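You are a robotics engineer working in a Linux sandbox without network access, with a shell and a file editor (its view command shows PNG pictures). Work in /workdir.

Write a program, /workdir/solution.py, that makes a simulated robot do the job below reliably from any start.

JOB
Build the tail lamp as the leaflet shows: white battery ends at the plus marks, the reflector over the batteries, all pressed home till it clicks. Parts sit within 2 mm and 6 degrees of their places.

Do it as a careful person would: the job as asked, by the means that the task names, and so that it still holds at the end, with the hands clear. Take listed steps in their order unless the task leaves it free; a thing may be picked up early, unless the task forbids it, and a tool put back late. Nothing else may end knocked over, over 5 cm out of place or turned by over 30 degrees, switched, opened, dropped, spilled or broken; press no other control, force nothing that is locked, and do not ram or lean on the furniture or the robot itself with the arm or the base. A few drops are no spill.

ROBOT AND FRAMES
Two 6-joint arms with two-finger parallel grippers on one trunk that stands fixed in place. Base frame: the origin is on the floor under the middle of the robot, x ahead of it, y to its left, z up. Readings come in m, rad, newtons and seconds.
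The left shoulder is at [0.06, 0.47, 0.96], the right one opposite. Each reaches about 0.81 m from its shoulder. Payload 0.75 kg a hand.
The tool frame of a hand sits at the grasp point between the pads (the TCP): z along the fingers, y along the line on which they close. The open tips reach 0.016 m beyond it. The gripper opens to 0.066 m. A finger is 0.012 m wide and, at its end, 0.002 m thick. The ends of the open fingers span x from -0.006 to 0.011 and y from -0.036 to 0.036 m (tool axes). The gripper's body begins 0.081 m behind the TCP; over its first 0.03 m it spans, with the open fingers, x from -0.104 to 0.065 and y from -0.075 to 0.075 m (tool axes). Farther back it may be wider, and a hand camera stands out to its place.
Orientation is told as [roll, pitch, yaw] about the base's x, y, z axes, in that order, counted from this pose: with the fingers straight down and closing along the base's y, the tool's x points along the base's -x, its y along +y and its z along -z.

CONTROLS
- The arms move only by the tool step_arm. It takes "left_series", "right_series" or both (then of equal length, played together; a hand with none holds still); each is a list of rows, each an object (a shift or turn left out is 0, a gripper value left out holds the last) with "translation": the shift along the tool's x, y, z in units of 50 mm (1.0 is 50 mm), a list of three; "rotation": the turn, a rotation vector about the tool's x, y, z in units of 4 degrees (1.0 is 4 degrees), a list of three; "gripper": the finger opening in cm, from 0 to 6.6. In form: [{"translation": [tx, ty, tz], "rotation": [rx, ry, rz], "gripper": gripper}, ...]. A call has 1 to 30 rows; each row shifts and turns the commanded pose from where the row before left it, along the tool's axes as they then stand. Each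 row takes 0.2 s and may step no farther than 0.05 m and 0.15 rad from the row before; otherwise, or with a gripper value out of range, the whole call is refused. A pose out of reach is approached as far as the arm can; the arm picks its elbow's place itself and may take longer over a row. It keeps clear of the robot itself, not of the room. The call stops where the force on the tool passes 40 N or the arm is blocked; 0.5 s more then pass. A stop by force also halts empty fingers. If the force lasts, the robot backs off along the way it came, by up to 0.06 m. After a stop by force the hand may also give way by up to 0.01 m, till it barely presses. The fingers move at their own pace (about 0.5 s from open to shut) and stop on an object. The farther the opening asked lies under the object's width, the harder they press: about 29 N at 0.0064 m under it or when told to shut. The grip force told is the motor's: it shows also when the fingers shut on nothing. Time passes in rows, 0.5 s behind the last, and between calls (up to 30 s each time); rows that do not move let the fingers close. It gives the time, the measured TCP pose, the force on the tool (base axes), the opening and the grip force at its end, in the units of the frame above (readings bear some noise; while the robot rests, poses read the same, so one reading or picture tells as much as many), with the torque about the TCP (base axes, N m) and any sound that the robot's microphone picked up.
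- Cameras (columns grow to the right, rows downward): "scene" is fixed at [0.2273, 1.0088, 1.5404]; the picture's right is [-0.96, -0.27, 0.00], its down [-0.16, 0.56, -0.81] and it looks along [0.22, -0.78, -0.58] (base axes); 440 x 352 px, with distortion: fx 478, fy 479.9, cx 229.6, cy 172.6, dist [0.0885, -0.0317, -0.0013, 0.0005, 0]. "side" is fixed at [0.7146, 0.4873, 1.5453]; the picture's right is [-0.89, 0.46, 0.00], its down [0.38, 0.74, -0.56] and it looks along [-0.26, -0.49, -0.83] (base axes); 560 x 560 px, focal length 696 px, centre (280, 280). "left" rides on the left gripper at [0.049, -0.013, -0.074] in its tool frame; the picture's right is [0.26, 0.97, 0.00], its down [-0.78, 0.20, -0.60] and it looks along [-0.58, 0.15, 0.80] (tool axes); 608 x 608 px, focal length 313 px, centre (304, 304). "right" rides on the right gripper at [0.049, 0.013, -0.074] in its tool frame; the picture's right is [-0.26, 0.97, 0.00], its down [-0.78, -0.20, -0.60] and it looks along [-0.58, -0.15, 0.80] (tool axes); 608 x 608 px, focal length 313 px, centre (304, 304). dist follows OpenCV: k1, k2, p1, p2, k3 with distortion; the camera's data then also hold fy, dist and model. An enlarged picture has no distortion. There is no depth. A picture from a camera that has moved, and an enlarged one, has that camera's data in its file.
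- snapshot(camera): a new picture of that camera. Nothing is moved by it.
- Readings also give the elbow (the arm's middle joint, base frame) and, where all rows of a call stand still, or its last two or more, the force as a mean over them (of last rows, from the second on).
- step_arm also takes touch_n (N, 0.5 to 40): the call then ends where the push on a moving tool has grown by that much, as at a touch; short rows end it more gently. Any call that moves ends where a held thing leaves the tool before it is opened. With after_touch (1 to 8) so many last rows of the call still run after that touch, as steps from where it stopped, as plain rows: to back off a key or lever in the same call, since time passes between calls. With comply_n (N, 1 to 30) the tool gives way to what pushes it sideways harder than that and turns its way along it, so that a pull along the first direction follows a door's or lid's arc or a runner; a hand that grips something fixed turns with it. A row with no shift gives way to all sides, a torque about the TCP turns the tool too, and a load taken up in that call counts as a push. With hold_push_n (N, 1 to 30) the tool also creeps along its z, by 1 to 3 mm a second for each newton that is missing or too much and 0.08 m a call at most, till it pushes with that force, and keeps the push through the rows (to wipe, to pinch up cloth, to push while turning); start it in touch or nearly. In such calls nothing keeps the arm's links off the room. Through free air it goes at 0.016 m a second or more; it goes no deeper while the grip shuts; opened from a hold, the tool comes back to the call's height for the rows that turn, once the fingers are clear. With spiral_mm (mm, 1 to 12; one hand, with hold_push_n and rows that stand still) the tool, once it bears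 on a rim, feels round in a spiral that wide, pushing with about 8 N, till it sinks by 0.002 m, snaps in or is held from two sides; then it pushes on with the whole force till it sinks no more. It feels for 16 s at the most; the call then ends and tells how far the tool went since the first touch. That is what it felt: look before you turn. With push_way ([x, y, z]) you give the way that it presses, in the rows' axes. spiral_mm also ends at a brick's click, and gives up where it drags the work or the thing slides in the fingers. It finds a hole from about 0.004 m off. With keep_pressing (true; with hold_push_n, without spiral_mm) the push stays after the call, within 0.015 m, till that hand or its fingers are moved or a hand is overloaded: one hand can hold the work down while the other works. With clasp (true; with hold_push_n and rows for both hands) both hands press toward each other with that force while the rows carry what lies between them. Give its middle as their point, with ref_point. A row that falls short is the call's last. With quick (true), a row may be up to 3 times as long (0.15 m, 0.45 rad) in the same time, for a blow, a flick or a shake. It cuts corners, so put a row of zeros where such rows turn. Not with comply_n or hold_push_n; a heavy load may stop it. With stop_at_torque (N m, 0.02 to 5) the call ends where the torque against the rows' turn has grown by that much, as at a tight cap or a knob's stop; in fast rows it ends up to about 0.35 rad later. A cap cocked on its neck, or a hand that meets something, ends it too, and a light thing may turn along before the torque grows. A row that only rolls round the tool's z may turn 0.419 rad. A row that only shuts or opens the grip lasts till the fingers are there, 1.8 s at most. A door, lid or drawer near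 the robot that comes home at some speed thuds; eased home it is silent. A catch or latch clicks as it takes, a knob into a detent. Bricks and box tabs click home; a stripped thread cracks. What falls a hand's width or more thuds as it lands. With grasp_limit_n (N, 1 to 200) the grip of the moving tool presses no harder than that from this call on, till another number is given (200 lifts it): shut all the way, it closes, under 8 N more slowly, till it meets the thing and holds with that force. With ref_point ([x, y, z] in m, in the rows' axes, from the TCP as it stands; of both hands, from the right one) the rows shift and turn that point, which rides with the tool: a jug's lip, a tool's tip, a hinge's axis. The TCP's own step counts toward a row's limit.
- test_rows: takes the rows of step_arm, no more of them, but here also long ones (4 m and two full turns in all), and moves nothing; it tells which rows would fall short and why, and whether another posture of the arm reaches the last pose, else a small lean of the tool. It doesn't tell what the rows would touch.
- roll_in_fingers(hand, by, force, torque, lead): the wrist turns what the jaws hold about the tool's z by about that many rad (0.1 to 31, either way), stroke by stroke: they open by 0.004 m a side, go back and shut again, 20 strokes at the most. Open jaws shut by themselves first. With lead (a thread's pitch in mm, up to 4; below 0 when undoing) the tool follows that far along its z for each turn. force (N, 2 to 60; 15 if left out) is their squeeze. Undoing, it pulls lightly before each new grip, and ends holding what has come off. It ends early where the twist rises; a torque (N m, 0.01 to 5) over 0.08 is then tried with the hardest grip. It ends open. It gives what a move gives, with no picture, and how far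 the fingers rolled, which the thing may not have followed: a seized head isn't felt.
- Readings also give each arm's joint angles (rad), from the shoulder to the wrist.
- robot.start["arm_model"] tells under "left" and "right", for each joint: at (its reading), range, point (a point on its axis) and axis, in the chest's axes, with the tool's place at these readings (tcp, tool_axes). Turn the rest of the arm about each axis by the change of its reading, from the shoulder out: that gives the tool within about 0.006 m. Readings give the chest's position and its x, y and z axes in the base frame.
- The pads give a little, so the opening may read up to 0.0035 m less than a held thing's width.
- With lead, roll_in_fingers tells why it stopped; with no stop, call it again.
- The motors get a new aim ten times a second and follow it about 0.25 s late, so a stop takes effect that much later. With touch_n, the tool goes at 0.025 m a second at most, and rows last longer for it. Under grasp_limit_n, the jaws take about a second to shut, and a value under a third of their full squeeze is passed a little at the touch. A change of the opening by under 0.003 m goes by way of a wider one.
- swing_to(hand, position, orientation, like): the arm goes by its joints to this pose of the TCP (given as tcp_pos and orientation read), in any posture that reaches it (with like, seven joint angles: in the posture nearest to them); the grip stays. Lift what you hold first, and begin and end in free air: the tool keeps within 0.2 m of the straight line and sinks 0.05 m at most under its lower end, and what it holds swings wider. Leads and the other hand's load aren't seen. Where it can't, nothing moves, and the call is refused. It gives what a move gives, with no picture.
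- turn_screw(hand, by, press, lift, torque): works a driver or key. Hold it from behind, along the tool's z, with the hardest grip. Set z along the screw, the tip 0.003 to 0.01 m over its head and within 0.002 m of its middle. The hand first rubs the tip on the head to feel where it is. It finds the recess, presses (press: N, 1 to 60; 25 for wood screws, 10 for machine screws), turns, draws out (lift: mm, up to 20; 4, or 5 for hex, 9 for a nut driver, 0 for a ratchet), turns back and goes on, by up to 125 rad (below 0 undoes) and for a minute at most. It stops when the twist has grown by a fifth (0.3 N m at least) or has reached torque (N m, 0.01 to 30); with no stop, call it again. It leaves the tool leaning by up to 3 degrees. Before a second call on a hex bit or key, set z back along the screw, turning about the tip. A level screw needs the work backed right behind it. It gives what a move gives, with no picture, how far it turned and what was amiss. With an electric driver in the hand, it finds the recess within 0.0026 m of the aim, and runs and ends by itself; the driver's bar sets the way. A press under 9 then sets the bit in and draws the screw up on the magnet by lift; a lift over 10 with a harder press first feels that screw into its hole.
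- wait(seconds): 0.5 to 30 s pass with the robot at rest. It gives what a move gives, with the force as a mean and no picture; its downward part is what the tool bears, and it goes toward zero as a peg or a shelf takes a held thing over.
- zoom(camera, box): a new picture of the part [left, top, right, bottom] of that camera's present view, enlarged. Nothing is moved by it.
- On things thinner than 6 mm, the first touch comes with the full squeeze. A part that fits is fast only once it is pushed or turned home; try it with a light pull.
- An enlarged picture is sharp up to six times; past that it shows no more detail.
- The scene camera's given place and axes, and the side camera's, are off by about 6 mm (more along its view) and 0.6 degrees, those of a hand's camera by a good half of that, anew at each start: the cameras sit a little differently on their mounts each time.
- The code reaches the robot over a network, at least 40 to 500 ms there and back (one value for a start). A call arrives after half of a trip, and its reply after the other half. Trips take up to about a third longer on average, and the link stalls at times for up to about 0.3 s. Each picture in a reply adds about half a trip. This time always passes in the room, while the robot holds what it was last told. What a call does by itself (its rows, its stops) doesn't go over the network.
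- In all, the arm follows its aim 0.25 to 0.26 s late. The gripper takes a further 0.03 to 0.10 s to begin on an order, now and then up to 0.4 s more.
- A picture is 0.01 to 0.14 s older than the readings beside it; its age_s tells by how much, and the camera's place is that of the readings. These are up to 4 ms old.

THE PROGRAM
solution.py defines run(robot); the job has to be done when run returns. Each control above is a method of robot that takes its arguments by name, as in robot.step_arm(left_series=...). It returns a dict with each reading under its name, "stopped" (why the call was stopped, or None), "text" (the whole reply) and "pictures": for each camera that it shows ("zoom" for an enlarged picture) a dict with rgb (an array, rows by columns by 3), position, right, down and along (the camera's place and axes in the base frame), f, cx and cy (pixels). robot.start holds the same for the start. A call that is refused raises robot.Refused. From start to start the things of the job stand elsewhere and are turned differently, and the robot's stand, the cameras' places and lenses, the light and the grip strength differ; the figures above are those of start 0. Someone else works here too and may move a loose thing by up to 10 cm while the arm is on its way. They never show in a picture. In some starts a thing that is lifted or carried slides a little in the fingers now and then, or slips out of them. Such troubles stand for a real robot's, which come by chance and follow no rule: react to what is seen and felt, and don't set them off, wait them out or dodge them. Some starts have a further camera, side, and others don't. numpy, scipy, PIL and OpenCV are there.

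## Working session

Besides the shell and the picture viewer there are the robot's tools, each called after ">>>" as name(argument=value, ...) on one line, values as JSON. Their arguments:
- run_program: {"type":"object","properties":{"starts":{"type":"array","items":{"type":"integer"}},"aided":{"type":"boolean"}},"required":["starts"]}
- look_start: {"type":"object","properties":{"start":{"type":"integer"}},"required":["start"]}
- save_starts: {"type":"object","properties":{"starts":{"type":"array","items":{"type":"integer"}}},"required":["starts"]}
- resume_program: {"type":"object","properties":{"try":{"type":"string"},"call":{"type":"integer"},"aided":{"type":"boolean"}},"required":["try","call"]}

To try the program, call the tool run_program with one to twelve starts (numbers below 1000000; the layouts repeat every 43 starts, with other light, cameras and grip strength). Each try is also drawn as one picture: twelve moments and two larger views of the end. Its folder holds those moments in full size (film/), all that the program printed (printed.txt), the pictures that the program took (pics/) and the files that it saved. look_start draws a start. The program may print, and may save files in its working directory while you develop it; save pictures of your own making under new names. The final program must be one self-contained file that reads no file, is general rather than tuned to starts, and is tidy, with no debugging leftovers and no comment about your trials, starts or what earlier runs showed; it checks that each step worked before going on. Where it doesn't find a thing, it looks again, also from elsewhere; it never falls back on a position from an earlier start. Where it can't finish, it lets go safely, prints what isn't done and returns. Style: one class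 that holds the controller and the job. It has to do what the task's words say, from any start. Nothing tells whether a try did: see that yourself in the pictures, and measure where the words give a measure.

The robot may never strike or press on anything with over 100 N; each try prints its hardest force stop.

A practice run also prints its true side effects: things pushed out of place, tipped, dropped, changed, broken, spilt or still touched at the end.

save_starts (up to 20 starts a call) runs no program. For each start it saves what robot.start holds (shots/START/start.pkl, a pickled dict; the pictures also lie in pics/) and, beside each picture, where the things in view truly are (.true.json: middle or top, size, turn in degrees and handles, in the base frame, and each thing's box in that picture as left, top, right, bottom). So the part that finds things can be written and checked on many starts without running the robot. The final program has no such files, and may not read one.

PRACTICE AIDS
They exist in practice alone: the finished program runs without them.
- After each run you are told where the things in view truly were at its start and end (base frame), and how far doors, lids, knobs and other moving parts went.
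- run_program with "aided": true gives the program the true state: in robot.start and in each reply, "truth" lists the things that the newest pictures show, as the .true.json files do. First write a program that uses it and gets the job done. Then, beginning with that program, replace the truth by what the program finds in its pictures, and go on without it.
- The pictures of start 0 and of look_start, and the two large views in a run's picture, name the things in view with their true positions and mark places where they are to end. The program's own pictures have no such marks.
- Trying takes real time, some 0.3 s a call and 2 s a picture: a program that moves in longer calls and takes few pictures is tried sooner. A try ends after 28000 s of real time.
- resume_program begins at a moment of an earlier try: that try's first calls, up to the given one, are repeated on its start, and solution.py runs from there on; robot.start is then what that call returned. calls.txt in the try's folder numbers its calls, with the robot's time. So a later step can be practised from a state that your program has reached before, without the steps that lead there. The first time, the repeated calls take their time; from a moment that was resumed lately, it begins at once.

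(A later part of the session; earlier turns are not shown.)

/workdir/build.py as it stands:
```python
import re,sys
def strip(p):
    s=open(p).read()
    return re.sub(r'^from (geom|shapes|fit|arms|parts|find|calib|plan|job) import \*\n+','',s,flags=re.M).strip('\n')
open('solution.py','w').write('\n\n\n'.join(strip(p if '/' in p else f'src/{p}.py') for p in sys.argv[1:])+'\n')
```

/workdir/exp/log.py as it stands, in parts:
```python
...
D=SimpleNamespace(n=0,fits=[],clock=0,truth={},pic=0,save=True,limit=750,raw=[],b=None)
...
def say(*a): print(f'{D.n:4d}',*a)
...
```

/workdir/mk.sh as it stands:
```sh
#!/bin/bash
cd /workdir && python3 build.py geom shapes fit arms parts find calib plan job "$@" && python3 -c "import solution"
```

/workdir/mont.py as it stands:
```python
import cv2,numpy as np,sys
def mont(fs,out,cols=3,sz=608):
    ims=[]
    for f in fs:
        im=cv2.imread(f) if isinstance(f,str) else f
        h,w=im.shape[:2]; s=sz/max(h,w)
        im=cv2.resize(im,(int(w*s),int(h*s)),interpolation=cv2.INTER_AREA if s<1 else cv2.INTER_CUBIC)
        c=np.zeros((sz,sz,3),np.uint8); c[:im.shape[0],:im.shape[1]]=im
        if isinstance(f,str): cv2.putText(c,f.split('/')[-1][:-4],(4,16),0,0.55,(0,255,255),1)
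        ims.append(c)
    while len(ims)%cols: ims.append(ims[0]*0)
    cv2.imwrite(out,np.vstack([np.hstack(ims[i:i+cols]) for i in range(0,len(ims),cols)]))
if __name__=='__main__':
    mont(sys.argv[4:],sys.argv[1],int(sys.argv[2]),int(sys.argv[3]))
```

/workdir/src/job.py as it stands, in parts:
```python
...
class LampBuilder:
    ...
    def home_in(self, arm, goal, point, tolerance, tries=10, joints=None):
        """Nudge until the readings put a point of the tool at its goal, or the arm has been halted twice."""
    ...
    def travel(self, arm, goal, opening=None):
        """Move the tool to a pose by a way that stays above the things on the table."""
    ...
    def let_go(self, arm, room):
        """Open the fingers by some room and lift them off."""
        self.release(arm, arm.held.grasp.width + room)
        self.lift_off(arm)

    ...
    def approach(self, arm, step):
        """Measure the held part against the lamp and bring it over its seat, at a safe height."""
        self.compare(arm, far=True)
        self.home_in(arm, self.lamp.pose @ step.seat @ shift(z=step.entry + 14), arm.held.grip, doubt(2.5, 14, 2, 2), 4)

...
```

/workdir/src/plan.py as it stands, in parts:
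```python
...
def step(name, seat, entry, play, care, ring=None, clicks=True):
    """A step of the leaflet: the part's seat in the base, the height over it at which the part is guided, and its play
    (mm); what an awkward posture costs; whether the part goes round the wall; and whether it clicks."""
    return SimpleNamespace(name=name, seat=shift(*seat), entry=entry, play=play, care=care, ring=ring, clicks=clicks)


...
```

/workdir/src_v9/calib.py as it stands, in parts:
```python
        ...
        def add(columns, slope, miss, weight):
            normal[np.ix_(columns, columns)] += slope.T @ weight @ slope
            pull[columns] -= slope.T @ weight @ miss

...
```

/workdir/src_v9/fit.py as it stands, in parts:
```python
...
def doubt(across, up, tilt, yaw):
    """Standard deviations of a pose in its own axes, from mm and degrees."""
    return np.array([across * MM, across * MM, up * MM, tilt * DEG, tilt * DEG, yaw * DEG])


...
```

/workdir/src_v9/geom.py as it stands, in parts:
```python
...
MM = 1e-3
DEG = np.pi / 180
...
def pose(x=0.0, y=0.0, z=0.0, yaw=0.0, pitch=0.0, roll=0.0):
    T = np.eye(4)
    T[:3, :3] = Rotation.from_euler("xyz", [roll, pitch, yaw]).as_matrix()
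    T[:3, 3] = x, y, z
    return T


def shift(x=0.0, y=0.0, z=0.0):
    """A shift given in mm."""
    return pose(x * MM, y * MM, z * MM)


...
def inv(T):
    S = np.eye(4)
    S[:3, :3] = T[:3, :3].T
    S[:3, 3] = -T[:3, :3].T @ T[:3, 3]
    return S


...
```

```bash
cd /workdir; for s in 1 2 4 6 7 8 70 71 72 73 91 105; do echo == $s; grep -E "Trouble|holds_fast|LOOSE|TAKE_BACK|HARNESS|pop|thud" runs/032_start$s/log.txt | cut -c1-130; done
```

```text
== 1
 272   LOOSE 0.77/270[-0.3  0.1  0.4 -0.  -0.2 -0.3] seal
 309   LOOSE 0.75/270[-0.2 -0.5  0.7 -0.  -0.3 -0.3] lens
 319 HARNESS DROP
Trouble: the base is not in the fingers.
 327   LOOSE 0.69/270[-0.9 -0.9  0.2 -0.2 -0.1  0.3] lens
== 2
  72   holds_fast True 0.17/597[-2.2 -1.8  0.7 -0.9  0.4  0.1] 0.41/729[-1.5  1.  -0.1  0.   0.   0.1] 0.13/619[-0.6 -0.6 -1.1  1.
 117   holds_fast True 0.18/621[ 0.2  0.9  1.9 -0.9  1.   0.3] 0.43/641[ 0.1 -0.4 -0.2 -0.9 -0.  -0.1] 0.10/637[-2.2 -0.6 -0.9  0.
Trouble: the circuit board is not in the fingers.
 216   holds_fast True 0.28/640[-0.5  0.3  2.9 -0.  -0.3  0.2] 0.42/691[-1.5  1.  -0.   0.   0.  -0. ] 0.45/691[-0.1  0.   0.1 -0.
 259   LOOSE 0.71/246[-0.5 -0.   0.5  0.  -0.1 -0.1] seal
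 296   LOOSE 0.73/238[-0.5  0.2  0.2  0.1  0.3  0.2] lens
Trouble: the lens is not down in its place.
 398   holds_fast True 0.34/245[-0.5  0.5 -0.   0.1 -0.3  0.3]
 451   holds_fast True 0.42/300[ 4.7  0.9  2.   0.8 -0.4  0.2] 0.49/425[-0.3  0.4  0.1  0.  -0.1 -0. ] 0.49/426[-0.1  0.1 -0.3 -0.
== 4
 182   LOOSE 0.71/248[-0.1 -0.1  0.2 -0.  -0.2  0.1] seal
 233   LOOSE 0.63/246[-0.7 -0.4  0.2  0.  -0.2  0.1] lens
 241 HARNESS DROP
Trouble: the base is not in the fingers.
 249   LOOSE 0.83/240[ 0.4 -1.1  0.3 -0.1  0.  -0.1] lens
== 6
Trouble: the fingers didn't get round the base.
 250   LOOSE 0.68/244[-0.1 -0.1  0.3  0.  -0.2  0. ] seal
 258 HARNESS DROP
Trouble: the base is not in the fingers.
 265   LOOSE 0.68/244[-0.8  0.5  0.1  0.  -0.2 -0.9] seal
 296   LOOSE 0.85/230[-0.2  0.2 -0.3 -0.   0.2 -0.7] lens
== 7
Trouble: the base is not where it was.
 242   LOOSE 0.76/243[-0.9 -0.5  0.3 -0.  -0.1  0.1] seal
 274   LOOSE 0.79/249[ 0.5  0.3  0.3  0.2 -0.1 -0.5] lens
 283 HARNESS DROP
Trouble: the base is not in the fingers.
 290   LOOSE 0.78/227[ 0.4 -0.5  0.2 -0.  -0.5 -0.1] lens
== 8
 202   LOOSE 0.73/190[-0.   0.1  0.6 -0.  -0.1 -0.1] seal
 233   LOOSE 0.79/190[-0.3  0.2  0.7 -0.  -0.1 -0.6] lens
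 241 HARNESS DROP
Trouble: the base is not in the fingers.
 270   LOOSE 0.85/263[ 0.8  2.   0.1 -0.2  0.2 -1.9] lens
== 70
Trouble: the mirror block can't be made out from close by.
Trouble: the mirror block is not where it was.
 243   LOOSE 0.73/270[-0.4 -0.1  0.5 -0.  -0.3 -0.1] seal
 308   LOOSE 0.73/249[-0.9 -0.4  0.1 -0.  -0.1  0.2] lens
== 71
 202   LOOSE 0.80/245[-0.1 -0.2  0.1  0.  -0.1 -0.1] seal
 242   LOOSE 0.79/244[-0.6  0.1  0.1  0.  -0.1 -0.2] lens
== 72
Trouble: the base can't be made out from close by.
Trouble: the base is not where it was.
 279   LOOSE 0.88/190[-0.  -0.6  0.2  0.  -0.   0.1] seal
 341   LOOSE 0.82/216[ 0.2  0.3 -0.   0.   0.2  0.3] lens
== 73
 219   LOOSE 0.85/190[ 0.3 -0.   0.6  0.  -0.1  0.2] seal
Trouble: the fingers didn't get round the seal.
 231   LOOSE 0.75/227[ 0.2 -0.   0.3  0.   0.   0.1] seal
 268   LOOSE 0.83/223[-0.3  0.2  0.2  0.   0.2 -0.5] lens
== 91
 251   LOOSE 0.79/227[-0.   0.1  0.5 -0.   0.5 -0. ] seal
 260 HARNESS DROP
Trouble: the base is not in the fingers.
 267   LOOSE 0.81/227[ 0.  -0.1  0.6  0.   0.4  0.1] seal
 346   LOOSE 0.81/250[0.2 0.4 0.5 0.  0.2 0.1] lens
 381   LOOSE 0.83/249[ 0.9  0.1 -0.1 -0.   0.   0. ] lens
== 105
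Trouble: the fingers didn't get round the base.
Trouble: the fingers didn't get round the base.
 248   LOOSE 0.87/227[-0.1  0.1  0.3 -0.  -0.   0.1] seal
 304   LOOSE 0.75/244[-0.1  0.1  0.   0.  -0.2 -0.4] lens
```

View /workdir/runs/032_start73/film.png

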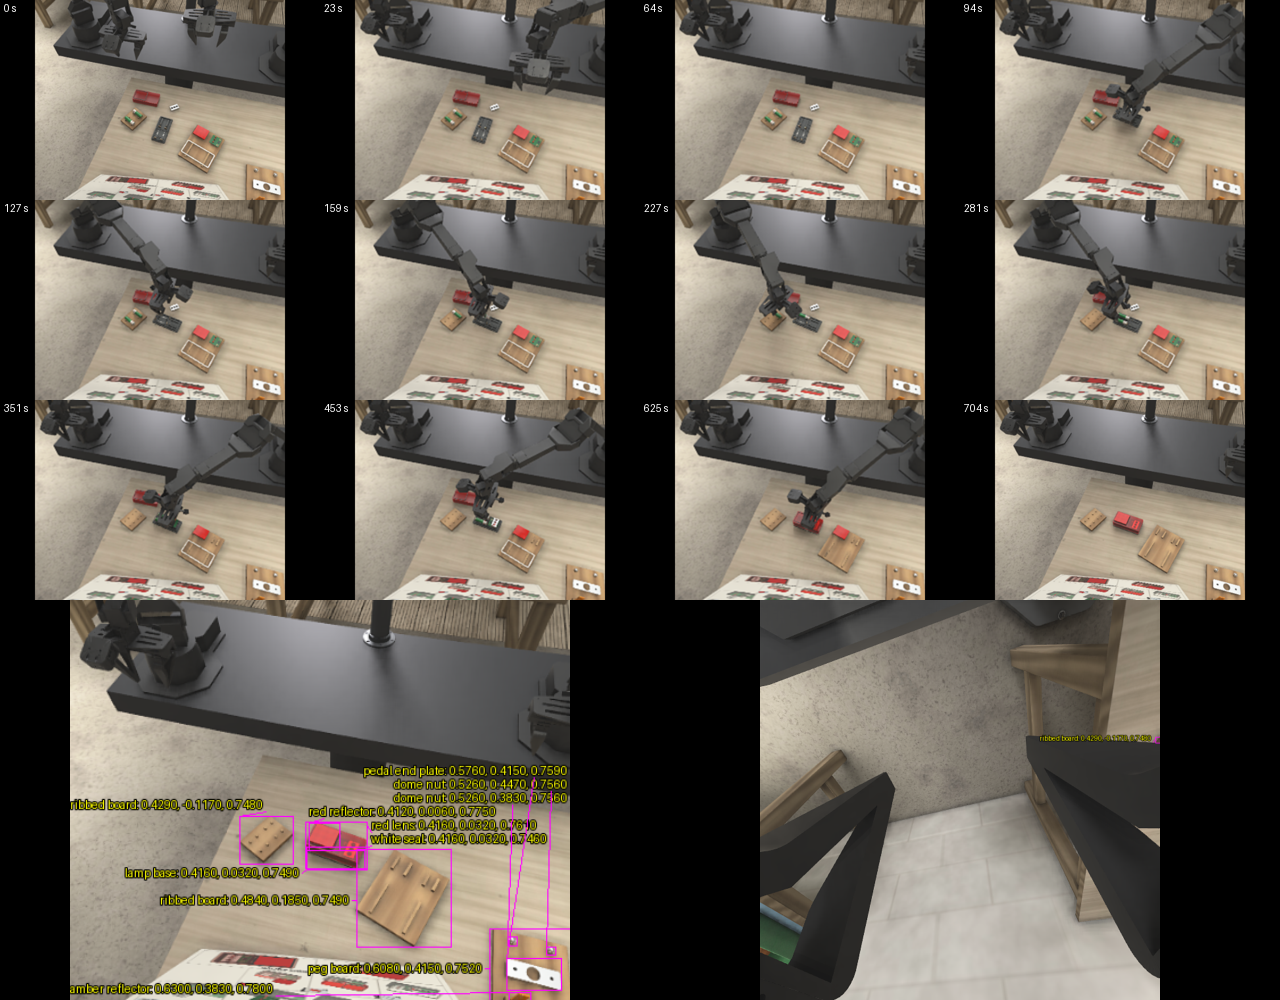

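```bash
cd /workdir; cat > exp/askew.py <<'E'
_fi=LampBuilder.fit_in
D.faked=set()
def _fit(self,arm,step):
    M,S='mirror block','seal'
    plan={0.3306:{M:(-2,1,25),S:(3,3,2)},0.3329:{S:(-3,3,-2)},0.2626:{M:(-4,2,-30)},0.3199:{M:(1,3,10),S:(0,-4,3)},0.3243:{M:(-3,-3,50),S:(6,2,0)}}.get(round(self.robot.start['left_tcp_pos'][0],4),{})
    if step.name in plan and step.name not in D.faked:
        D.faked.add(step.name); x,y,a=plan[step.name]
        self.travel(arm,self.lamp.pose@step.seat@shift(z=step.entry+14)@inv(arm.held.grip))
        self.approach(arm,step)
        self.home_in(arm,self.lamp.pose@step.seat@shift(x,y,step.entry+(3 if step.name==M else 9))@pose(yaw=a*DEG),arm.held.grip,doubt(1.5,1.5,2,2),4)
        self.let_go(arm,6*MM); self.seated=step.seat; say('HARNESS ASKEW',step.name)
        if step.name==M: self.handled=False
    else: _fi(self,arm,step)
LampBuilder.fit_in=_fit
E
./mk.sh exp/log.py exp/askew.py; python3 mont.py v/a.png 1 500 runs/032_start73/d0268_loose.jpg; for s in 6 105 73; do echo == $s; grep -B7 "didn't get round" runs/032_start$s/log.txt | cut -c1-190; done
```

```text
== 6
  47 GROUND [ 337.8 -183.8] [650.2 484.1]
  47 SURVEY base(587 23 738.4 139°) battery(413 -104 755.7 70°) battery(370 -88 755.7 -110°) circuit board(474 249 755.8 -56°) mirror block(395 204 737.9 172°) seal(562 267 756.9 124°) lens(
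  47 MOVE base left x30 yaw0 lean32 heel0 w58 from (587 23 738.4 139°) to (368 41 738.2 80°) clock 47.8
  51   sight base far True 0.35/1492[-4.6 -3.1  1.6  0.3 -0.8  0.8] 0.42/1479[-2.5 -1.8  2.   0.2  0.6  5. ] (590 19 737.8 139°)
  53    home True 1 [-0.6 -0.6  0.9  0.1  0.1  0.4] q3 1.04
  54   sight base near True 0.40/1433[ 0.5  0.2 -0.2 -0.  -0.  -0.1] (589 20 737.8 139°)
  55       tip [567.7  38.  741.1] F [-7.9  6.3  5.4]
Trouble: the fingers didn't get round the base.
== 105
 135    grip 20.0 -> 19.9
 136       tip [438.7 -21.4 775.4] F [ 1.4  1.7 -5.4]
 137  FIT_IN None seated True clock 204.3
 137 MOVE base left x-30 yaw180 lean24 heel0 w58 from (466 -7 740.1 -0°) to (433 262 740.8 -120°) clock 204.3
 140   sight base far True 0.45/1311[-2.5 -0.3  0.9  0.1  0.6 -0.2] 0.52/1312[-3.8 -1.3  0.9 -0.3 -0.  -0.3] (463 -7 740.7 -0°)
 142   sight base near True 0.50/1220[ 0.1  0.2 -0.1 -0.1  0.   0. ] (463 -7 740.7 -0°)
 143       tip [433.5  -6.7 743.1] F [-0.6 -0.1  6.7]
Trouble: the fingers didn't get round the base.
--
 147 MOVE base left x-15 yaw180 lean32 heel0 w58 from (463 -7 740.7 -0°) to (418 232 740.7 180°) clock 231.1
 149   sight base far True 0.51/1156[-0.2 -0.3 -0.2  0.   0.  -0. ] 0.51/1156[-5.2 -1.3 -0.2 -0.3  0.  -0.3] (463 -7 740.6 -0°)
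 151    home True 1 [-0.4  0.6 -1.3  0.2  0.  -0.2] q3 1.04
 152   sight base near True 0.50/1196[ 0.3  0.4  0.  -0.   0.   0. ] (463 -7 740.7 -0°)
 153    home True 1 [-0.3  0.2  0.2 -0.1  0.3  0.2] q3 1.05
 154       tip [449.8 -10.1 745.1] F [-4.6  8.   3.4]
 155       tip [449.8 -10.2 744.2] F [ 1.  -3.6  5.1]
Trouble: the fingers didn't get round the base.
== 73
 216 MOVE seal left x0 yaw0 lean-0 heel0 w58 from (514 181 756.8 72°) to None clock 443.9
 218   sight base far True 0.45/1286[-0.1 -0.1 -0.2 -0.3 -0.1 -0.1] 0.30/1280[ 0.3 -0.  -6.4 -1.3  3.3  6.4] (403 34 737.5 82°)
 219   LOOSE 0.85/190[ 0.3 -0.   0.6  0.  -0.1  0.2] seal
 221   sight seal far True 0.69/657[ 0.4 -0.7  0.   0.1 -0.3 -0. ] 0.69/657[-0.9 -0.1  0.  -0.1 -0.2  1.7] (514 181 756.7 72°)
 223    home True 1 [ 0.1 -0.3 -1.3 -0.1  0.  -0.3] q3 1.15
 224   sight seal near True 0.63/622[ 0.1 -0.1 -0.3 -0.   0.1 -0. ] (514 181 756.4 72°)
 225       tip [509.3 183.  752. ] F [-5.4  3.6  2.6]
Trouble: the fingers didn't get round the seal.
```

View /workdir/v/a.png

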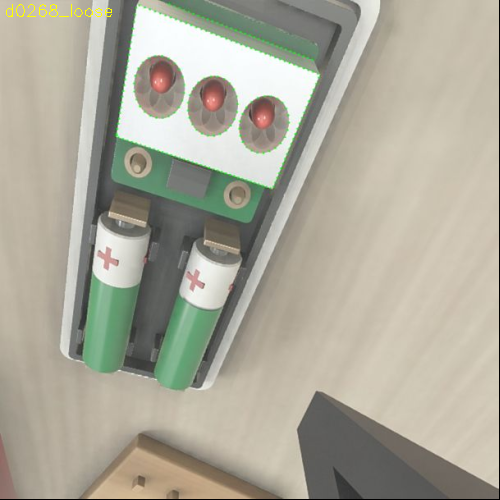

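>>> run_program(starts=[1,4,6,7,8,48,86,89,95,96,97,98])

```text
start 1: the program ran to its end; ended at 1346 s after 664 calls; force stops 0; side effects: none; picture: runs/033_start1/film.png
truly, at the start (base frame, m): lamp base middle [0.445, 0.005, 0.749], turned 179.0 degrees; mirror block middle [0.604, 0.024, 0.745], turned -86.0 degrees; white seal middle [0.529, 0.197, 0.759], turned -64.0 degrees; green battery middle [0.286, -0.055, 0.757], turned -91.0 degrees; green battery middle [0.331, -0.056, 0.757], turned 89.0 degrees; circuit board middle [0.439, 0.19, 0.763], turned -64.0 degrees; red lens middle [0.505, -0.169, 0.753], turned 45.0 degrees; red reflector middle [0.468, 0.133, 0.761], turned -64.0 degrees; ribbed board middle [0.497, 0.181, 0.749], turned -64.0 degrees; ribbed board middle [0.309, -0.055, 0.748], turned -91.0 degrees; dome nut middle [0.576, 0.333, 0.756], turned -90.0 degrees; dome nut middle [0.576, 0.397, 0.756], turned -90.0 degrees
truly, at the end (base frame, m): lamp base middle [0.323, 0.035, 0.749], turned 7.0 degrees; mirror block middle [0.358, 0.039, 0.759], turned -174.0 degrees; white seal middle [0.323, 0.034, 0.746], turned 7.0 degrees; green battery middle [0.302, 0.019, 0.754], turned 7.0 degrees; green battery middle [0.299, 0.045, 0.754], turned 7.0 degrees; circuit board middle [0.352, 0.038, 0.757], turned 5.0 degrees; red lens middle [0.323, 0.035, 0.761], turned 6.0 degrees; red reflector middle [0.297, 0.032, 0.775], turned -174.0 degrees; dust cap middle [0.548, 0.52, 0.75], turned -90.0 degrees; dome nut middle [0.576, 0.397, 0.756], turned -90.0 degrees; dome nut middle [0.576, 0.333, 0.756], turned -90.0 degrees; ribbed board middle [0.497, 0.181, 0.749], turned -64.0 degrees; ribbed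 board middle [0.308, -0.055, 0.748], turned -91.0 degrees; pedal end plate middle [0.626, 0.365, 0.759], turned -90.0 degrees
The lamp is built.
 troubles 6

start 4: the program ran to its end; ended at 691 s after 309 calls; force stops 0; side effects: none; picture: runs/033_start4/film.png
truly, at the start (base frame, m): lamp base middle [0.404, 0.021, 0.749], turned 13.0 degrees; mirror block middle [0.306, -0.015, 0.745], turned -157.0 degrees; white seal middle [0.481, 0.189, 0.759], turned -81.0 degrees; green battery middle [0.362, -0.166, 0.757], turned -69.0 degrees; green battery middle [0.405, -0.15, 0.757], turned 111.0 degrees; circuit board middle [0.393, 0.209, 0.763], turned -81.0 degrees; red lens middle [0.557, -0.127, 0.753], turned 171.0 degrees; red reflector middle [0.403, 0.146, 0.761], turned -81.0 degrees; ribbed board middle [0.446, 0.183, 0.749], turned -81.0 degrees; ribbed board middle [0.384, -0.158, 0.748], turned -69.0 degrees; dome nut middle [0.576, 0.333, 0.756], turned -90.0 degrees; dome nut middle [0.576, 0.397, 0.756], turned -90.0 degrees; pedal end plate middle [0.626, 0.365, 0.759], turned -90.0 degrees
truly, at the end (base frame, m): lamp base middle [0.318, 0.073, 0.749], turned -84.0 degrees; mirror block middle [0.321, 0.038, 0.759], turned -82.0 degrees; white seal middle [0.318, 0.072, 0.746], turned -84.0 degrees; green battery middle [0.328, 0.097, 0.755], turned -84.0 degrees; green battery middle [0.302, 0.094, 0.754], turned -84.0 degrees; circuit board middle [0.321, 0.044, 0.757], turned -84.0 degrees; red lens middle [0.318, 0.073, 0.761], turned -84.0 degrees; red reflector middle [0.315, 0.099, 0.775], turned -84.0 degrees; ribbed board middle [0.385, -0.157, 0.748], turned -69.0 degrees; ribbed board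 middle [0.445, 0.183, 0.749], turned -81.0 degrees; dome nut middle [0.576, 0.397, 0.756], turned -90.0 degrees; dust cap middle [0.548, 0.52, 0.75], turned -90.0 degrees; dome nut middle [0.576, 0.333, 0.756], turned -90.0 degrees; pedal end plate middle [0.626, 0.365, 0.759], turned -90.0 degrees
The lamp is built.
 troubles 0

start 6: the program ran to its end; ended at 829 s after 427 calls; force stops 0; side effects: none; picture: runs/033_start6/film.png
truly, at the start (base frame, m): lamp base middle [0.596, 0.017, 0.749], turned 139.0 degrees; mirror block middle [0.406, 0.2, 0.745], turned 171.0 degrees; white seal middle [0.575, 0.261, 0.759], turned -57.0 degrees; green battery middle [0.379, -0.093, 0.757], turned -111.0 degrees; green battery middle [0.421, -0.109, 0.757], turned 69.0 degrees; circuit board middle [0.486, 0.244, 0.763], turned -57.0 degrees; red lens middle [0.548, -0.129, 0.753], turned -95.0 degrees; red reflector middle [0.521, 0.19, 0.761], turned -57.0 degrees; ribbed board middle [0.4, -0.101, 0.748], turned -111.0 degrees; ribbed board middle [0.545, 0.241, 0.749], turned -57.0 degrees
truly, at the end (base frame, m): lamp base middle [0.364, 0.037, 0.749], turned -100.0 degrees; mirror block middle [0.358, 0.003, 0.759], turned 81.0 degrees; white seal middle [0.364, 0.037, 0.746], turned -100.0 degrees; green battery middle [0.355, 0.062, 0.755], turned -99.0 degrees; green battery middle [0.381, 0.057, 0.754], turned -99.0 degrees; circuit board middle [0.359, 0.008, 0.757], turned -99.0 degrees; red lens middle [0.364, 0.037, 0.761], turned -100.0 degrees; red reflector middle [0.368, 0.062, 0.775], turned -100.0 degrees; ribbed board middle [0.545, 0.241, 0.749], turned -57.0 degrees; ribbed board middle [0.4, -0.101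, 0.748], turned -111.0 degrees; dome nut middle [0.626, 0.383, 0.756], turned -90.0 degrees; dome nut middle [0.626, 0.447, 0.756], turned -90.0 degrees; dust cap middle [0.598, 0.57, 0.75], turned -90.0 degrees
The lamp is built.
 troubles 1

start 7: the program ran to its end; ended at 807 s after 391 calls; force stops 0; side effects: none; picture: runs/033_start7/film.png
truly, at the start (base frame, m): lamp base middle [0.502, 0.04, 0.749], turned -102.0 degrees; mirror block middle [0.299, 0.005, 0.745], turned 159.0 degrees; white seal middle [0.51, 0.207, 0.759], turned -94.0 degrees; green battery middle [0.285, -0.096, 0.757], turned -114.0 degrees; green battery middle [0.326, -0.114, 0.757], turned 66.0 degrees; circuit board middle [0.429, 0.247, 0.763], turned -94.0 degrees; red lens middle [0.478, -0.113, 0.753], turned -135.0 degrees; red reflector middle [0.424, 0.183, 0.761], turned -94.0 degrees; ribbed board middle [0.305, -0.105, 0.748], turned -114.0 degrees; ribbed board middle [0.474, 0.21, 0.749], turned -94.0 degrees
truly, at the end (base frame, m): lamp base middle [0.367, 0.0, 0.749], turned -101.0 degrees; mirror block middle [0.361, -0.035, 0.759], turned 80.0 degrees; white seal middle [0.367, 0.0, 0.746], turned -101.0 degrees; green battery middle [0.359, 0.025, 0.754], turned -101.0 degrees; green battery middle [0.384, 0.02, 0.754], turned -100.0 degrees; circuit board middle [0.362, -0.029, 0.757], turned -100.0 degrees; red lens middle [0.367, 0.0, 0.761], turned -101.0 degrees; red reflector middle [0.372, 0.025, 0.775], turned -100.0 degrees; dome nut middle [0.526, 0.383, 0.756], turned -90.0 degrees; dome nut middle [0.526, 0.447, 0.756], turned -90.0 degrees; dust cap middle [0.498, 0.57, 0.75], turned -90.0 degrees; ribbed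 board middle [0.474, 0.21, 0.749], turned -94.0 degrees; ribbed board middle [0.305, -0.105, 0.748], turned -114.0 degrees; pedal end plate middle [0.576, 0.415, 0.759], turned -90.0 degrees; peg board middle [0.608, 0.415, 0.752], turned -90.0 degrees; amber reflector middle [0.63, 0.383, 0.78], turned 0.0 degrees
The lamp is built.
 troubles 1

start 8: the program ran to its end; ended at 1326 s after 640 calls; force stops 0; side effects: lamp back is still touched; lamp cell is still touched; lamp cell is still touched; picture: runs/033_start8/film.png
truly, at the start (base frame, m): lamp base middle [0.552, 0.091, 0.749], turned 75.0 degrees; mirror block middle [0.298, -0.123, 0.745], turned 84.0 degrees; white seal middle [0.392, 0.126, 0.759], turned -58.0 degrees; green battery middle [0.344, -0.041, 0.757], turned -92.0 degrees; green battery middle [0.389, -0.042, 0.757], turned 88.0 degrees; circuit board middle [0.302, 0.111, 0.763], turned -58.0 degrees; red lens middle [0.543, -0.059, 0.753], turned 40.0 degrees; red reflector middle [0.336, 0.056, 0.761], turned -58.0 degrees; ribbed board middle [0.366, -0.041, 0.748], turned -92.0 degrees; ribbed board middle [0.361, 0.107, 0.749], turned -58.0 degrees
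truly, at the end (base frame, m): lamp base middle [0.246, 0.436, 0.95], turned 91.0 degrees; mirror block middle [0.483, 0.236, 0.745], turned 139.0 degrees; white seal middle [0.248, 0.439, 0.957], turned -88.0 degrees; green battery middle [0.235, 0.411, 0.952], turned 92.0 degrees; green battery middle [0.261, 0.413, 0.949], turned 90.0 degrees; circuit board middle [0.247, 0.462, 0.965], turned 91.0 degrees; red lens middle [0.457, 0.0, 0.753], turned 100.0 degrees; red reflector middle [0.336, 0.056, 0.761], turned -58.0 degrees; dome nut middle [0.526, 0.433, 0.756], turned -90.0 degrees; dome nut middle [0.526, 0.497, 0.756], turned -90.0 degrees; ribbed board middle [0.361, 0.107, 0.749], turned -58.0 degrees; pedal end plate middle [0.576, 0.465, 0.759], turned -90.0 degrees; dust cap middle [0.498, 0.62, 0.75], turned -90.0 degrees; amber reflector middle [0.63, 0.433, 0.78], turned 0.0 degrees; peg board middle [0.608, 0.465, 0.752], turned -90.0 degrees; amber reflector middle [0.63, 0.497, 0.78], turned 0.0 degrees
Giving up: not found: base.
Not done: mirror block, seal, lens, reflector.
 troubles 6

start 48: the program ran to its end; ended at 768 s after 377 calls; force stops 0; side effects: none; picture: runs/033_start48/film.png
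truly, at the start (base frame, m): lamp base middle [0.593, 0.101, 0.749], turned 90.0 degrees; mirror block middle [0.488, 0.115, 0.745], turned 151.0 degrees; white seal middle [0.467, 0.225, 0.759], turned -86.0 degrees; green battery middle [0.431, -0.133, 0.757], turned -107.0 degrees; green battery middle [0.474, -0.147, 0.757], turned 73.0 degrees; circuit board middle [0.381, 0.253, 0.763], turned -86.0 degrees; red lens middle [0.592, -0.118, 0.753], turned -83.0 degrees; red reflector middle [0.385, 0.189, 0.761], turned -86.0 degrees; ribbed board middle [0.453, -0.14, 0.748], turned -107.0 degrees; ribbed board middle [0.431, 0.222, 0.749], turned -86.0 degrees
truly, at the end (base frame, m): lamp base middle [0.415, 0.047, 0.749], turned 60.0 degrees; mirror block middle [0.433, 0.077, 0.759], turned 59.0 degrees; white seal middle [0.416, 0.047, 0.746], turned -120.0 degrees; green battery middle [0.415, 0.021, 0.754], turned 60.0 degrees; green battery middle [0.392, 0.034, 0.754], turned 61.0 degrees; circuit board middle [0.43, 0.072, 0.757], turned 59.0 degrees; red lens middle [0.415, 0.047, 0.761], turned 60.0 degrees; red reflector middle [0.402, 0.024, 0.775], turned -120.0 degrees; ribbed board middle [0.431, 0.222, 0.749], turned -86.0 degrees; ribbed board middle [0.451, -0.14, 0.748], turned -107.0 degrees; dome nut middle [0.626, 0.383, 0.756], turned -90.0 degrees
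The lamp is built.
 troubles 0

start 86: the program ran to its end; ended at 757 s after 397 calls; force stops 0; side effects: none; picture: runs/033_start86/film.png
truly, at the start (base frame, m): lamp base middle [0.572, 0.085, 0.749], turned -177.0 degrees; mirror block middle [0.425, -0.162, 0.745], turned -157.0 degrees; white seal middle [0.457, 0.208, 0.759], turned -111.0 degrees; green battery middle [0.368, 0.009, 0.757], turned -114.0 degrees; green battery middle [0.409, -0.01, 0.757], turned 66.0 degrees; circuit board middle [0.391, 0.27, 0.763], turned -111.0 degrees; red lens middle [0.564, -0.057, 0.753], turned -6.0 degrees; red reflector middle [0.368, 0.211, 0.761], turned -111.0 degrees; ribbed board middle [0.389, 0.0, 0.748], turned -114.0 degrees; ribbed board middle [0.423, 0.221, 0.749], turned -111.0 degrees; dome nut middle [0.626, 0.383, 0.756], turned -90.0 degrees
truly, at the end (base frame, m): lamp base middle [0.449, 0.091, 0.749], turned 176.0 degrees; mirror block middle [0.414, 0.094, 0.759], turned 176.0 degrees; white seal middle [0.449, 0.091, 0.746], turned -4.0 degrees; green battery middle [0.471, 0.076, 0.755], turned 176.0 degrees; green battery middle [0.473, 0.102, 0.754], turned 175.0 degrees; circuit board middle [0.42, 0.093, 0.757], turned 176.0 degrees; red lens middle [0.449, 0.091, 0.761], turned 176.0 degrees; red reflector middle [0.475, 0.089, 0.775], turned 176.0 degrees; ribbed board middle [0.423, 0.221, 0.749], turned -111.0 degrees; dome nut middle [0.626, 0.383, 0.756], turned -90.0 degrees; dome nut middle [0.626, 0.447, 0.756], turned -90.0 degrees; dust cap middle [0.598, 0.57, 0.75], turned -90.0 degrees
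The lamp is built.
 troubles 1

start 89: the program ran to its end; ended at 622 s after 319 calls; force stops 0; side effects: none; picture: runs/033_start89/film.png
truly, at the start (base frame, m): lamp base middle [0.514, -0.001, 0.749], turned -126.0 degrees; mirror block middle [0.264, -0.202, 0.745], turned -172.0 degrees; white seal middle [0.37, 0.046, 0.759], turned -110.0 degrees; green battery middle [0.355, -0.23, 0.757], turned -94.0 degrees; green battery middle [0.4, -0.233, 0.757], turned 86.0 degrees; circuit board middle [0.302, 0.107, 0.763], turned -110.0 degrees; red lens middle [0.494, -0.223, 0.753], turned -108.0 degrees; red reflector middle [0.281, 0.046, 0.761], turned -110.0 degrees; ribbed board middle [0.336, 0.058, 0.749], turned -110.0 degrees; ribbed board middle [0.378, -0.231, 0.748], turned -94.0 degrees; leaflet middle [0.723, -0.023, 0.873], turned -96.0 degrees; pedal end plate middle [0.576, 0.315, 0.759], turned -90.0 degrees; amber reflector middle [0.63, 0.283, 0.78], turned 0.0 degrees; peg board middle [0.608, 0.315, 0.752], turned -90.0 degrees; rubber tread middle [0.684, 0.283, 0.781], turned -180.0 degrees
truly, at the end (base frame, m): lamp base middle [0.333, -0.044, 0.749], turned 159.0 degrees; mirror block middle [0.301, -0.032, 0.759], turned 159.0 degrees; white seal middle [0.333, -0.044, 0.746], turned -21.0 degrees; green battery middle [0.35, -0.065, 0.755], turned 159.0 degrees; green battery middle [0.36, -0.041, 0.755], turned 159.0 degrees; circuit board middle [0.306, -0.034, 0.757], turned 159.0 degrees; red lens middle [0.333, -0.044, 0.761], turned 159.0 degrees; red reflector middle [0.358, -0.054, 0.775], turned -22.0 degrees; ribbed board middle [0.379, -0.231, 0.748], turned -93.0 degrees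; dust cap middle [0.498, 0.47, 0.75], turned -90.0 degrees; dome nut middle [0.526, 0.347, 0.756], turned -90.0 degrees; dome nut middle [0.526, 0.283, 0.756], turned -90.0 degrees; pedal end plate middle [0.576, 0.315, 0.759], turned -90.0 degrees; ribbed board middle [0.336, 0.058, 0.749], turned -110.0 degrees; amber reflector middle [0.63, 0.347, 0.78], turned 0.0 degrees; peg board middle [0.608, 0.315, 0.752], turned -90.0 degrees
The lamp is built.
 troubles 1

start 95: the program ran to its end; ended at 754 s after 347 calls; force stops 0; side effects: none; picture: runs/033_start95/film.png
truly, at the start (base frame, m): lamp base middle [0.529, 0.061, 0.749], turned 172.0 degrees; mirror block middle [0.296, 0.125, 0.745], turned -143.0 degrees; white seal middle [0.559, 0.233, 0.759], turned -90.0 degrees; green battery middle [0.319, -0.029, 0.757], turned -110.0 degrees; green battery middle [0.361, -0.044, 0.757], turned 70.0 degrees; circuit board middle [0.475, 0.267, 0.763], turned -90.0 degrees; red lens middle [0.521, -0.052, 0.753], turned 13.0 degrees; red reflector middle [0.475, 0.203, 0.761], turned -90.0 degrees; ribbed board middle [0.34, -0.036, 0.748], turned -110.0 degrees; ribbed board middle [0.523, 0.233, 0.749], turned -90.0 degrees
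truly, at the end (base frame, m): lamp base middle [0.376, 0.062, 0.749], turned 60.0 degrees; mirror block middle [0.393, 0.093, 0.759], turned -120.0 degrees; white seal middle [0.376, 0.062, 0.746], turned -120.0 degrees; green battery middle [0.375, 0.036, 0.755], turned 60.0 degrees; green battery middle [0.353, 0.049, 0.754], turned 60.0 degrees; circuit board middle [0.39, 0.087, 0.757], turned 59.0 degrees; red lens middle [0.376, 0.062, 0.761], turned 60.0 degrees; red reflector middle [0.363, 0.04, 0.775], turned -121.0 degrees; ribbed board middle [0.523, 0.233, 0.749], turned -90.0 degrees; dome nut middle [0.576, 0.383, 0.756], turned -90.0 degrees; dome nut middle [0.576, 0.447, 0.756], turned -90.0 degrees; dust cap middle [0.548, 0.57, 0.75], turned -90.0 degrees; ribbed board middle [0.34, -0.036, 0.748], turned -111.0 degrees; pedal end plate middle [0.626, 0.415, 0.759], turned -90.0 degrees
The lamp is built.
 troubles 0

start 96: the program ran to its end; ended at 813 s after 391 calls; force stops 0; side effects: none; picture: runs/033_start96/film.png
truly, at the start (base frame, m): lamp base middle [0.464, 0.051, 0.749], turned -26.0 degrees; mirror block middle [0.285, 0.063, 0.745], turned 95.0 degrees; white seal middle [0.456, 0.206, 0.759], turned -88.0 degrees; green battery middle [0.364, -0.067, 0.757], turned -87.0 degrees; green battery middle [0.409, -0.065, 0.757], turned 93.0 degrees; circuit board middle [0.371, 0.238, 0.763], turned -88.0 degrees; red lens middle [0.523, -0.055, 0.753], turned -180.0 degrees; red reflector middle [0.373, 0.174, 0.761], turned -88.0 degrees; ribbed board middle [0.386, -0.066, 0.748], turned -87.0 degrees; ribbed board middle [0.42, 0.205, 0.749], turned -88.0 degrees; dome nut middle [0.526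, 0.383, 0.756], turned -90.0 degrees; dome nut middle [0.526, 0.447, 0.756], turned -90.0 degrees; pedal end plate middle [0.576, 0.415, 0.759], turned -90.0 degrees; amber reflector middle [0.63, 0.383, 0.78], turned 0.0 degrees; peg board middle [0.608, 0.415, 0.752], turned -90.0 degrees; amber reflector middle [0.63, 0.447, 0.78], turned 0.0 degrees
truly, at the end (base frame, m): lamp base middle [0.323, 0.02, 0.749], turned -166.0 degrees; mirror block middle [0.289, 0.012, 0.759], turned 15.0 degrees; white seal middle [0.322, 0.02, 0.746], turned 14.0 degrees; green battery middle [0.342, 0.038, 0.755], turned -167.0 degrees; green battery middle [0.348, 0.013, 0.754], turned -167.0 degrees; circuit board middle [0.294, 0.014, 0.757], turned -166.0 degrees; red lens middle [0.323, 0.02, 0.762], turned -166.0 degrees; red reflector middle [0.348, 0.027, 0.776], turned -166.0 degrees; ribbed board middle [0.42, 0.205, 0.749], turned -88.0 degrees; dome nut middle [0.526, 0.383, 0.756], turned -90.0 degrees; dome nut middle [0.526, 0.447, 0.756], turned -90.0 degrees; dust cap middle [0.498, 0.57, 0.75], turned -90.0 degrees; pedal end plate middle [0.576, 0.415, 0.759], turned -90.0 degrees; peg board middle [0.608, 0.415, 0.752], turned -90.0 degrees; ribbed board middle [0.386, -0.066, 0.748], turned -87.0 degrees; amber reflector middle [0.63, 0.383, 0.78], turned 0.0 degrees
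The lamp is built.
 troubles 0

start 97: the program ran to its end; ended at 744 s after 327 calls; force stops 0; side effects: none; picture: runs/033_start97/film.png
truly, at the start (base frame, m): lamp base middle [0.436, -0.003, 0.749], turned -92.0 degrees; mirror block middle [0.352, -0.009, 0.745], turned -104.0 degrees; white seal middle [0.446, 0.203, 0.759], turned -66.0 degrees; green battery middle [0.34, -0.161, 0.757], turned -91.0 degrees; green battery middle [0.385, -0.161, 0.757], turned 89.0 degrees; circuit board middle [0.355, 0.2, 0.763], turned -66.0 degrees; red lens middle [0.487, -0.196, 0.753], turned 122.0 degrees; red reflector middle [0.381, 0.142, 0.761], turned -66.0 degrees; ribbed board middle [0.413, 0.188, 0.749], turned -66.0 degrees; ribbed board middle [0.363, -0.161, 0.748], turned -91.0 degrees; leaflet middle [0.663, 0.039, 0.873], turned -92.0 degrees; amber reflector middle [0.58, 0.333, 0.78], turned 0.0 degrees; pedal end plate middle [0.526, 0.365, 0.759], turned -90.0 degrees; peg board middle [0.558, 0.365, 0.752], turned -90.0 degrees; rubber tread middle [0.634, 0.333, 0.781], turned -180.0 degrees
truly, at the end (base frame, m): lamp base middle [0.423, 0.057, 0.749], turned 40.0 degrees; mirror block middle [0.45, 0.079, 0.759], turned -140.0 degrees; white seal middle [0.424, 0.057, 0.746], turned -140.0 degrees; green battery middle [0.397, 0.052, 0.754], turned 40.0 degrees; green battery middle [0.414, 0.033, 0.755], turned 40.0 degrees; circuit board middle [0.445, 0.076, 0.757], turned 39.0 degrees; red lens middle [0.423, 0.057, 0.761], turned 40.0 degrees; red reflector middle [0.403, 0.041, 0.775], turned -140.0 degrees; dome nut middle [0.476, 0.397, 0.756], turned -90.0 degrees; dome nut middle [0.476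, 0.333, 0.756], turned -90.0 degrees; dust cap middle [0.448, 0.52, 0.75], turned -90.0 degrees; pedal end plate middle [0.526, 0.365, 0.759], turned -90.0 degrees; ribbed board middle [0.413, 0.188, 0.749], turned -66.0 degrees; ribbed board middle [0.362, -0.161, 0.748], turned -91.0 degrees; amber reflector middle [0.58, 0.397, 0.78], turned 0.0 degrees; peg board middle [0.558, 0.365, 0.752], turned -90.0 degrees
The lamp is built.
 troubles 0

start 98: the program ran to its end; ended at 723 s after 373 calls; force stops 0; side effects: none; picture: runs/033_start98/film.png
truly, at the start (base frame, m): lamp base middle [0.579, 0.076, 0.749], turned -146.0 degrees; mirror block middle [0.341, -0.101, 0.745], turned 126.0 degrees; white seal middle [0.404, 0.092, 0.759], turned -86.0 degrees; green battery middle [0.409, -0.112, 0.757], turned -99.0 degrees; green battery middle [0.453, -0.119, 0.757], turned 81.0 degrees; circuit board middle [0.318, 0.12, 0.763], turned -86.0 degrees; red lens middle [0.604, -0.171, 0.753], turned 106.0 degrees; red reflector middle [0.323, 0.056, 0.761], turned -86.0 degrees; ribbed board middle [0.369, 0.089, 0.749], turned -86.0 degrees; dome nut middle [0.576, 0.333, 0.756], turned -90.0 degrees; ribbed board middle [0.431, -0.115, 0.748], turned -99.0 degrees; dome nut middle [0.576, 0.397, 0.756], turned -90.0 degrees; pedal end plate middle [0.626, 0.365, 0.759], turned -90.0 degrees; amber reflector middle [0.68, 0.333, 0.78], turned 0.0 degrees; peg board middle [0.658, 0.365, 0.752], turned -90.0 degrees; leaflet middle [0.767, -0.008, 0.873], turned -91.0 degrees
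truly, at the end (base frame, m): lamp base middle [0.333, -0.026, 0.749], turned 179.0 degrees; mirror block middle [0.298, -0.025, 0.759], turned 180.0 degrees; white seal middle [0.333, -0.026, 0.746], turned 179.0 degrees; green battery middle [0.356, -0.014, 0.754], turned 179.0 degrees; green battery middle [0.356, -0.04, 0.754], turned 179.0 degrees; circuit board middle [0.304, -0.026, 0.757], turned 180.0 degrees; red lens middle [0.333, -0.026, 0.761], turned 179.0 degrees; red reflector middle [0.359, -0.027, 0.775], turned 179.0 degrees; dust cap middle [0.548, 0.52, 0.75], turned -90.0 degrees; dome nut middle [0.576, 0.397, 0.756], turned -90.0 degrees; dome nut middle [0.576, 0.333, 0.756], turned -90.0 degrees; ribbed board middle [0.432, -0.115, 0.748], turned -99.0 degrees; ribbed board middle [0.369, 0.089, 0.749], turned -86.0 degrees; pedal end plate middle [0.626, 0.365, 0.759], turned -90.0 degrees
The lamp is built.
 troubles 1
```

```bash
cd /workdir; for s in 1 4 6 7 8; do echo == $s; sed -n '/HARNESS/,$p' runs/033_start$s/log.txt | grep -E "Trouble|holds_fast|LOOSE|TAKE_BACK|HARNESS|heard|MOVE|FIT_IN|SURVEY" | cut -c1-150; done; grep -E "Trouble" runs/033_start{86,89,98}/log.txt; sed -n '/MOVE lens/,/MOVE refl/p' runs/033_start96/log.txt | grep -E "LIE|heard|bear|PUSH" | cut -c1-150
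```

```text
== 1
 218 HARNESS ASKEW mirror block
 218 MOVE seal left x0 yaw180 lean-0 heel0 w58 from (524 192 757.9 -64°) to None clock 464.0
 244 HARNESS ASKEW seal
 244 MOVE lens right x0 yaw180 lean8 heel0 w58 from (498 -174 738.2 45°) to None clock 523.8
 248 TAKE_BACK mirror block
 248   LOOSE 0.18/270[-1.   0.3 -0.2 -0.  -0.   0.4] mirror block
 248 MOVE mirror block left x0 yaw90 lean-0 heel0 w22 from (339 34 753.0 3°) to None clock 538.9
Trouble: the mirror block is not where it was.
 277 SURVEY mirror block(338 43 732.0 9°) table 739.2 clock 592.2
 277 MOVE mirror block left x0 yaw180 lean16 heel0 w37 from (338 43 732.0 -171°) to None clock 592.2
Trouble: a pose is out of the left arm's reach.
 286 MOVE mirror block left x0 yaw90 lean24 heel0 w22 from (343 50 731.9 5°) to None clock 626.0
Trouble: the mirror block is not where it was.
 314 SURVEY mirror block(341 18 711.6 9°) table 739.4 clock 673.2
 314 MOVE mirror block right x0 yaw-90 lean8 heel0 w22 from (341 18 711.6 9°) to None clock 673.2
Trouble: the mirror block is not where it was.
 370 SURVEY mirror block(337 33 761.9 9°) table 738.9 clock 762.4
 370 MOVE mirror block left x0 yaw90 lean-8 heel0 w22 from (337 33 761.9 9°) to None clock 762.4
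 387   holds_fast False 
 496  FIT_IN raised seated False clock 996.9
Trouble: the mirror block didn't go home.
 508 MOVE mirror block left x0 yaw180 lean8 heel0 w37 from (333 36 758.4 -173°) to None clock 1017.7
 523   holds_fast False 
 540  FIT_IN None seated True clock 1082.1
 540 MOVE seal left x0 yaw180 lean-0 heel0 w58 from (304 33 744.4 3°) to None clock 1082.1
 553   holds_fast False 
 586  FIT_IN None seated True clock 1177.7
 586 MOVE lens right x0 yaw180 lean8 heel0 w58 from (498 -174 737.3 45°) to None clock 1177.7
 590   LOOSE 0.70/270[-0.9  0.4  0.7  0.2 -0.3  0.3] lens
      [call 629 heard snap stopped None ]
 633  FIT_IN None seated True clock 1274.4
 633 MOVE reflector left x0 yaw90 lean-0 heel0 w52 from (463 130 755.5 116°) to None clock 1274.4
      [call 657 heard snap stopped None ]
 663  FIT_IN None seated True clock 1340.5
== 4
 201 HARNESS ASKEW seal
 201 MOVE lens right x18 yaw0 lean16 heel0 w58 from (556 -125 736.5 171°) to None clock 422.7
 205 TAKE_BACK seal
 205   LOOSE 0.83/238[ 0.4 -0.5  0.5  0.   0.   0.3] seal
 205 MOVE seal left x0 yaw180 lean-0 heel0 w58 from (324 81 742.8 -80°) to None clock 436.3
 217   holds_fast False 
 237  FIT_IN None seated True clock 518.8
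 237 MOVE lens right x18 yaw0 lean16 heel0 w58 from (556 -125 736.6 171°) to None clock 518.8
 241   LOOSE 0.84/237[ 0.3 -0.6  0.   0.   0.2  0.3] lens
      [call 271 heard snap stopped None ]
 275  FIT_IN None seated True clock 613.5
 275 MOVE reflector left x0 yaw180 lean-0 heel0 w44 from (400 148 755.8 -81°) to None clock 613.5
      [call 303 heard snap stopped None ]
 308  FIT_IN None seated True clock 685.0
== 6
 240 HARNESS ASKEW mirror block
 240 MOVE seal left x0 yaw180 lean-0 heel0 w58 from (565 265 758.4 -57°) to None clock 441.7
 262 HARNESS ASKEW seal
 262 MOVE lens right x0 yaw0 lean16 heel0 w58 from (542 -126 739.4 -95°) to None clock 483.9
 266 TAKE_BACK mirror block
 266   LOOSE 0.17/229[-0.7 -0.2 -0.9 -0.1  0.2  0.2] mirror block
 266 MOVE mirror block left x0 yaw180 lean-0 heel0 w37 from (354 8 753.0 -101°) to None clock 496.7
Trouble: the mirror block is not where it was.
 292 SURVEY mirror block(345 -41 738.4 153°) table 739.4 clock 546.8
 292 MOVE mirror block right x0 yaw0 lean32 heel0 w37 from (345 -41 738.4 -27°) to None clock 546.8
 323  FIT_IN None seated True clock 603.9
 323 MOVE seal left x0 yaw180 lean-0 heel0 w58 from (361 43 744.2 -101°) to None clock 603.9
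 338   holds_fast False 
 358  FIT_IN None seated True clock 687.8
 358 MOVE lens right x0 yaw0 lean16 heel0 w58 from (541 -126 739.4 -95°) to None clock 687.8
 362   LOOSE 0.85/228[-0.5 -0.  -0.4  0.   0.2  0.4] lens
      [call 389 heard snap stopped None ]
 393  FIT_IN None seated True clock 755.1
 393 MOVE reflector left x0 yaw180 lean-0 heel0 w44 from (513 195 756.8 -57°) to None clock 755.1
      [call 421 heard snap stopped None ]
 426  FIT_IN None seated True clock 823.3
== 7
 202 HARNESS ASKEW mirror block
 202 MOVE seal left x0 yaw180 lean8 heel0 w58 from (511 206 758.6 -94°) to None clock 395.2
 236  FIT_IN None seated True clock 479.0
 236 MOVE lens right x0 yaw0 lean8 heel0 w58 from (480 -115 738.0 -135°) to None clock 479.0
 240 TAKE_BACK mirror block
 240   LOOSE 0.10/227[-0.3 -0.2 -0.   0.  -0.   0.5] mirror block
 240 MOVE mirror block right x0 yaw0 lean-0 heel0 w37 from (363 -30 753.7 -101°) to None clock 494.5
Trouble: the mirror block is not where it was.
 269 SURVEY mirror block(368 -26 757.4 80°) table 739.6 clock 541.3
 269 MOVE mirror block left x0 yaw-90 lean16 heel0 w22 from (368 -26 757.4 -100°) to None clock 541.3
 288   holds_fast False 
 311  FIT_IN None seated True clock 636.4
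 311 MOVE seal right x0 yaw0 lean8 heel0 w58 from (369 4 745.1 -101°) to None clock 636.4
 317 MOVE lens right x0 yaw0 lean8 heel0 w58 from (480 -116 738.0 -135°) to None clock 655.3
 320   LOOSE 0.78/227[ 0.7 -0.1 -0.5 -0.1  0.2 -0.1] lens
      [call 352 heard snap stopped None ]
 356  FIT_IN None seated True clock 730.6
 356 MOVE reflector left x0 yaw-90 lean-0 heel0 w52 from (426 182 757.6 -94°) to None clock 730.6
      [call 384 heard snap stopped None ]
 390  FIT_IN None seated True clock 801.5
== 8
 185 HARNESS ASKEW mirror block
 185 MOVE seal left x0 yaw0 lean-0 heel0 w58 from (392 123 759.0 122°) to None clock 383.7
 204 HARNESS ASKEW seal
 204 MOVE lens right x-18 yaw180 lean24 heel0 w58 from (543 -63 739.5 40°) to (457 -4 740.2 100°) clock 426.9
 226 MOVE lens left x18 yaw0 lean16 heel0 w58 from (458 -2 740.7 100°) to None clock 479.5
 230 TAKE_BACK mirror block
 230   LOOSE 0.14/236[ 0.2  0.1 -0.1  0.   0.  -0.2] mirror block
 230 MOVE mirror block left x0 yaw0 lean-0 heel0 w37 from (441 239 754.5 120°) to None clock 491.5
Trouble: the mirror block is not where it was.
 332 SURVEY mirror block(670 -64 740.6 77°) table 740.8 clock 655.4
Trouble: there is no way to bring the mirror block and the lamp together.
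 386 SURVEY base(459 207 740.5 120°) mirror block(701 -71 740.8 77°) table 740.7 clock 746.8
Trouble: there is no way to bring the mirror block and the lamp together.
 441 SURVEY base(458 207 740.5 120°) mirror block(450 165 754.5 27°) table 740.4 clock 839.2
 441 MOVE mirror block left x0 yaw90 lean-0 heel0 w22 from (450 165 754.5 27°) to None clock 839.2
Trouble: the mirror block is not where it was.
 496 SURVEY mirror block(468 179 723.5 30°) table 740.4 clock 936.8
 496 MOVE mirror block left x0 yaw0 lean8 heel0 w37 from (468 179 723.5 -150°) to None clock 936.8
Trouble: the fingers didn't close on the mirror block.
 536 MOVE mirror block left x0 yaw-90 lean-0 heel0 w22 from (464 160 737.8 -152°) to None clock 1060.5
Trouble: the base is not where it was.
 636 SURVEY baseNone table 740.4 clock 1308.1
runs/033_start86/log.txt:Trouble: the base is not in the fingers.
runs/033_start89/log.txt:Trouble: the fingers didn't get round the base.
runs/033_start98/log.txt:Trouble: the lens is not where it was.
 311   LIE lens [-2.8 -0.8  2.3 -0.2 -0.9  0.1] tip [18.4  0.2 26.3] 0.54 0.44 ['hooked'] (334 27 738.6 -165°)
 315   PUSH True -1.0
 318   LIE lens [ 0.3 -0.2  1.1 -0.3 -0.2 -0.1] tip [14.6  1.  51. ] 0.57 0.48 ['level'] (328 26 738.6 -165°)
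 321   LIE lens [ 0.1 -0.1  1.3 -0.2  0.3 -0. ] tip [18.2 -0.6 23.6] 0.56 0.47 ['level'] (328 26 738.6 -165°)
      [call 323 heard snap stopped None ]
 323    bear 6 z 746.0 [ 2.9  7.9 10.5]
```

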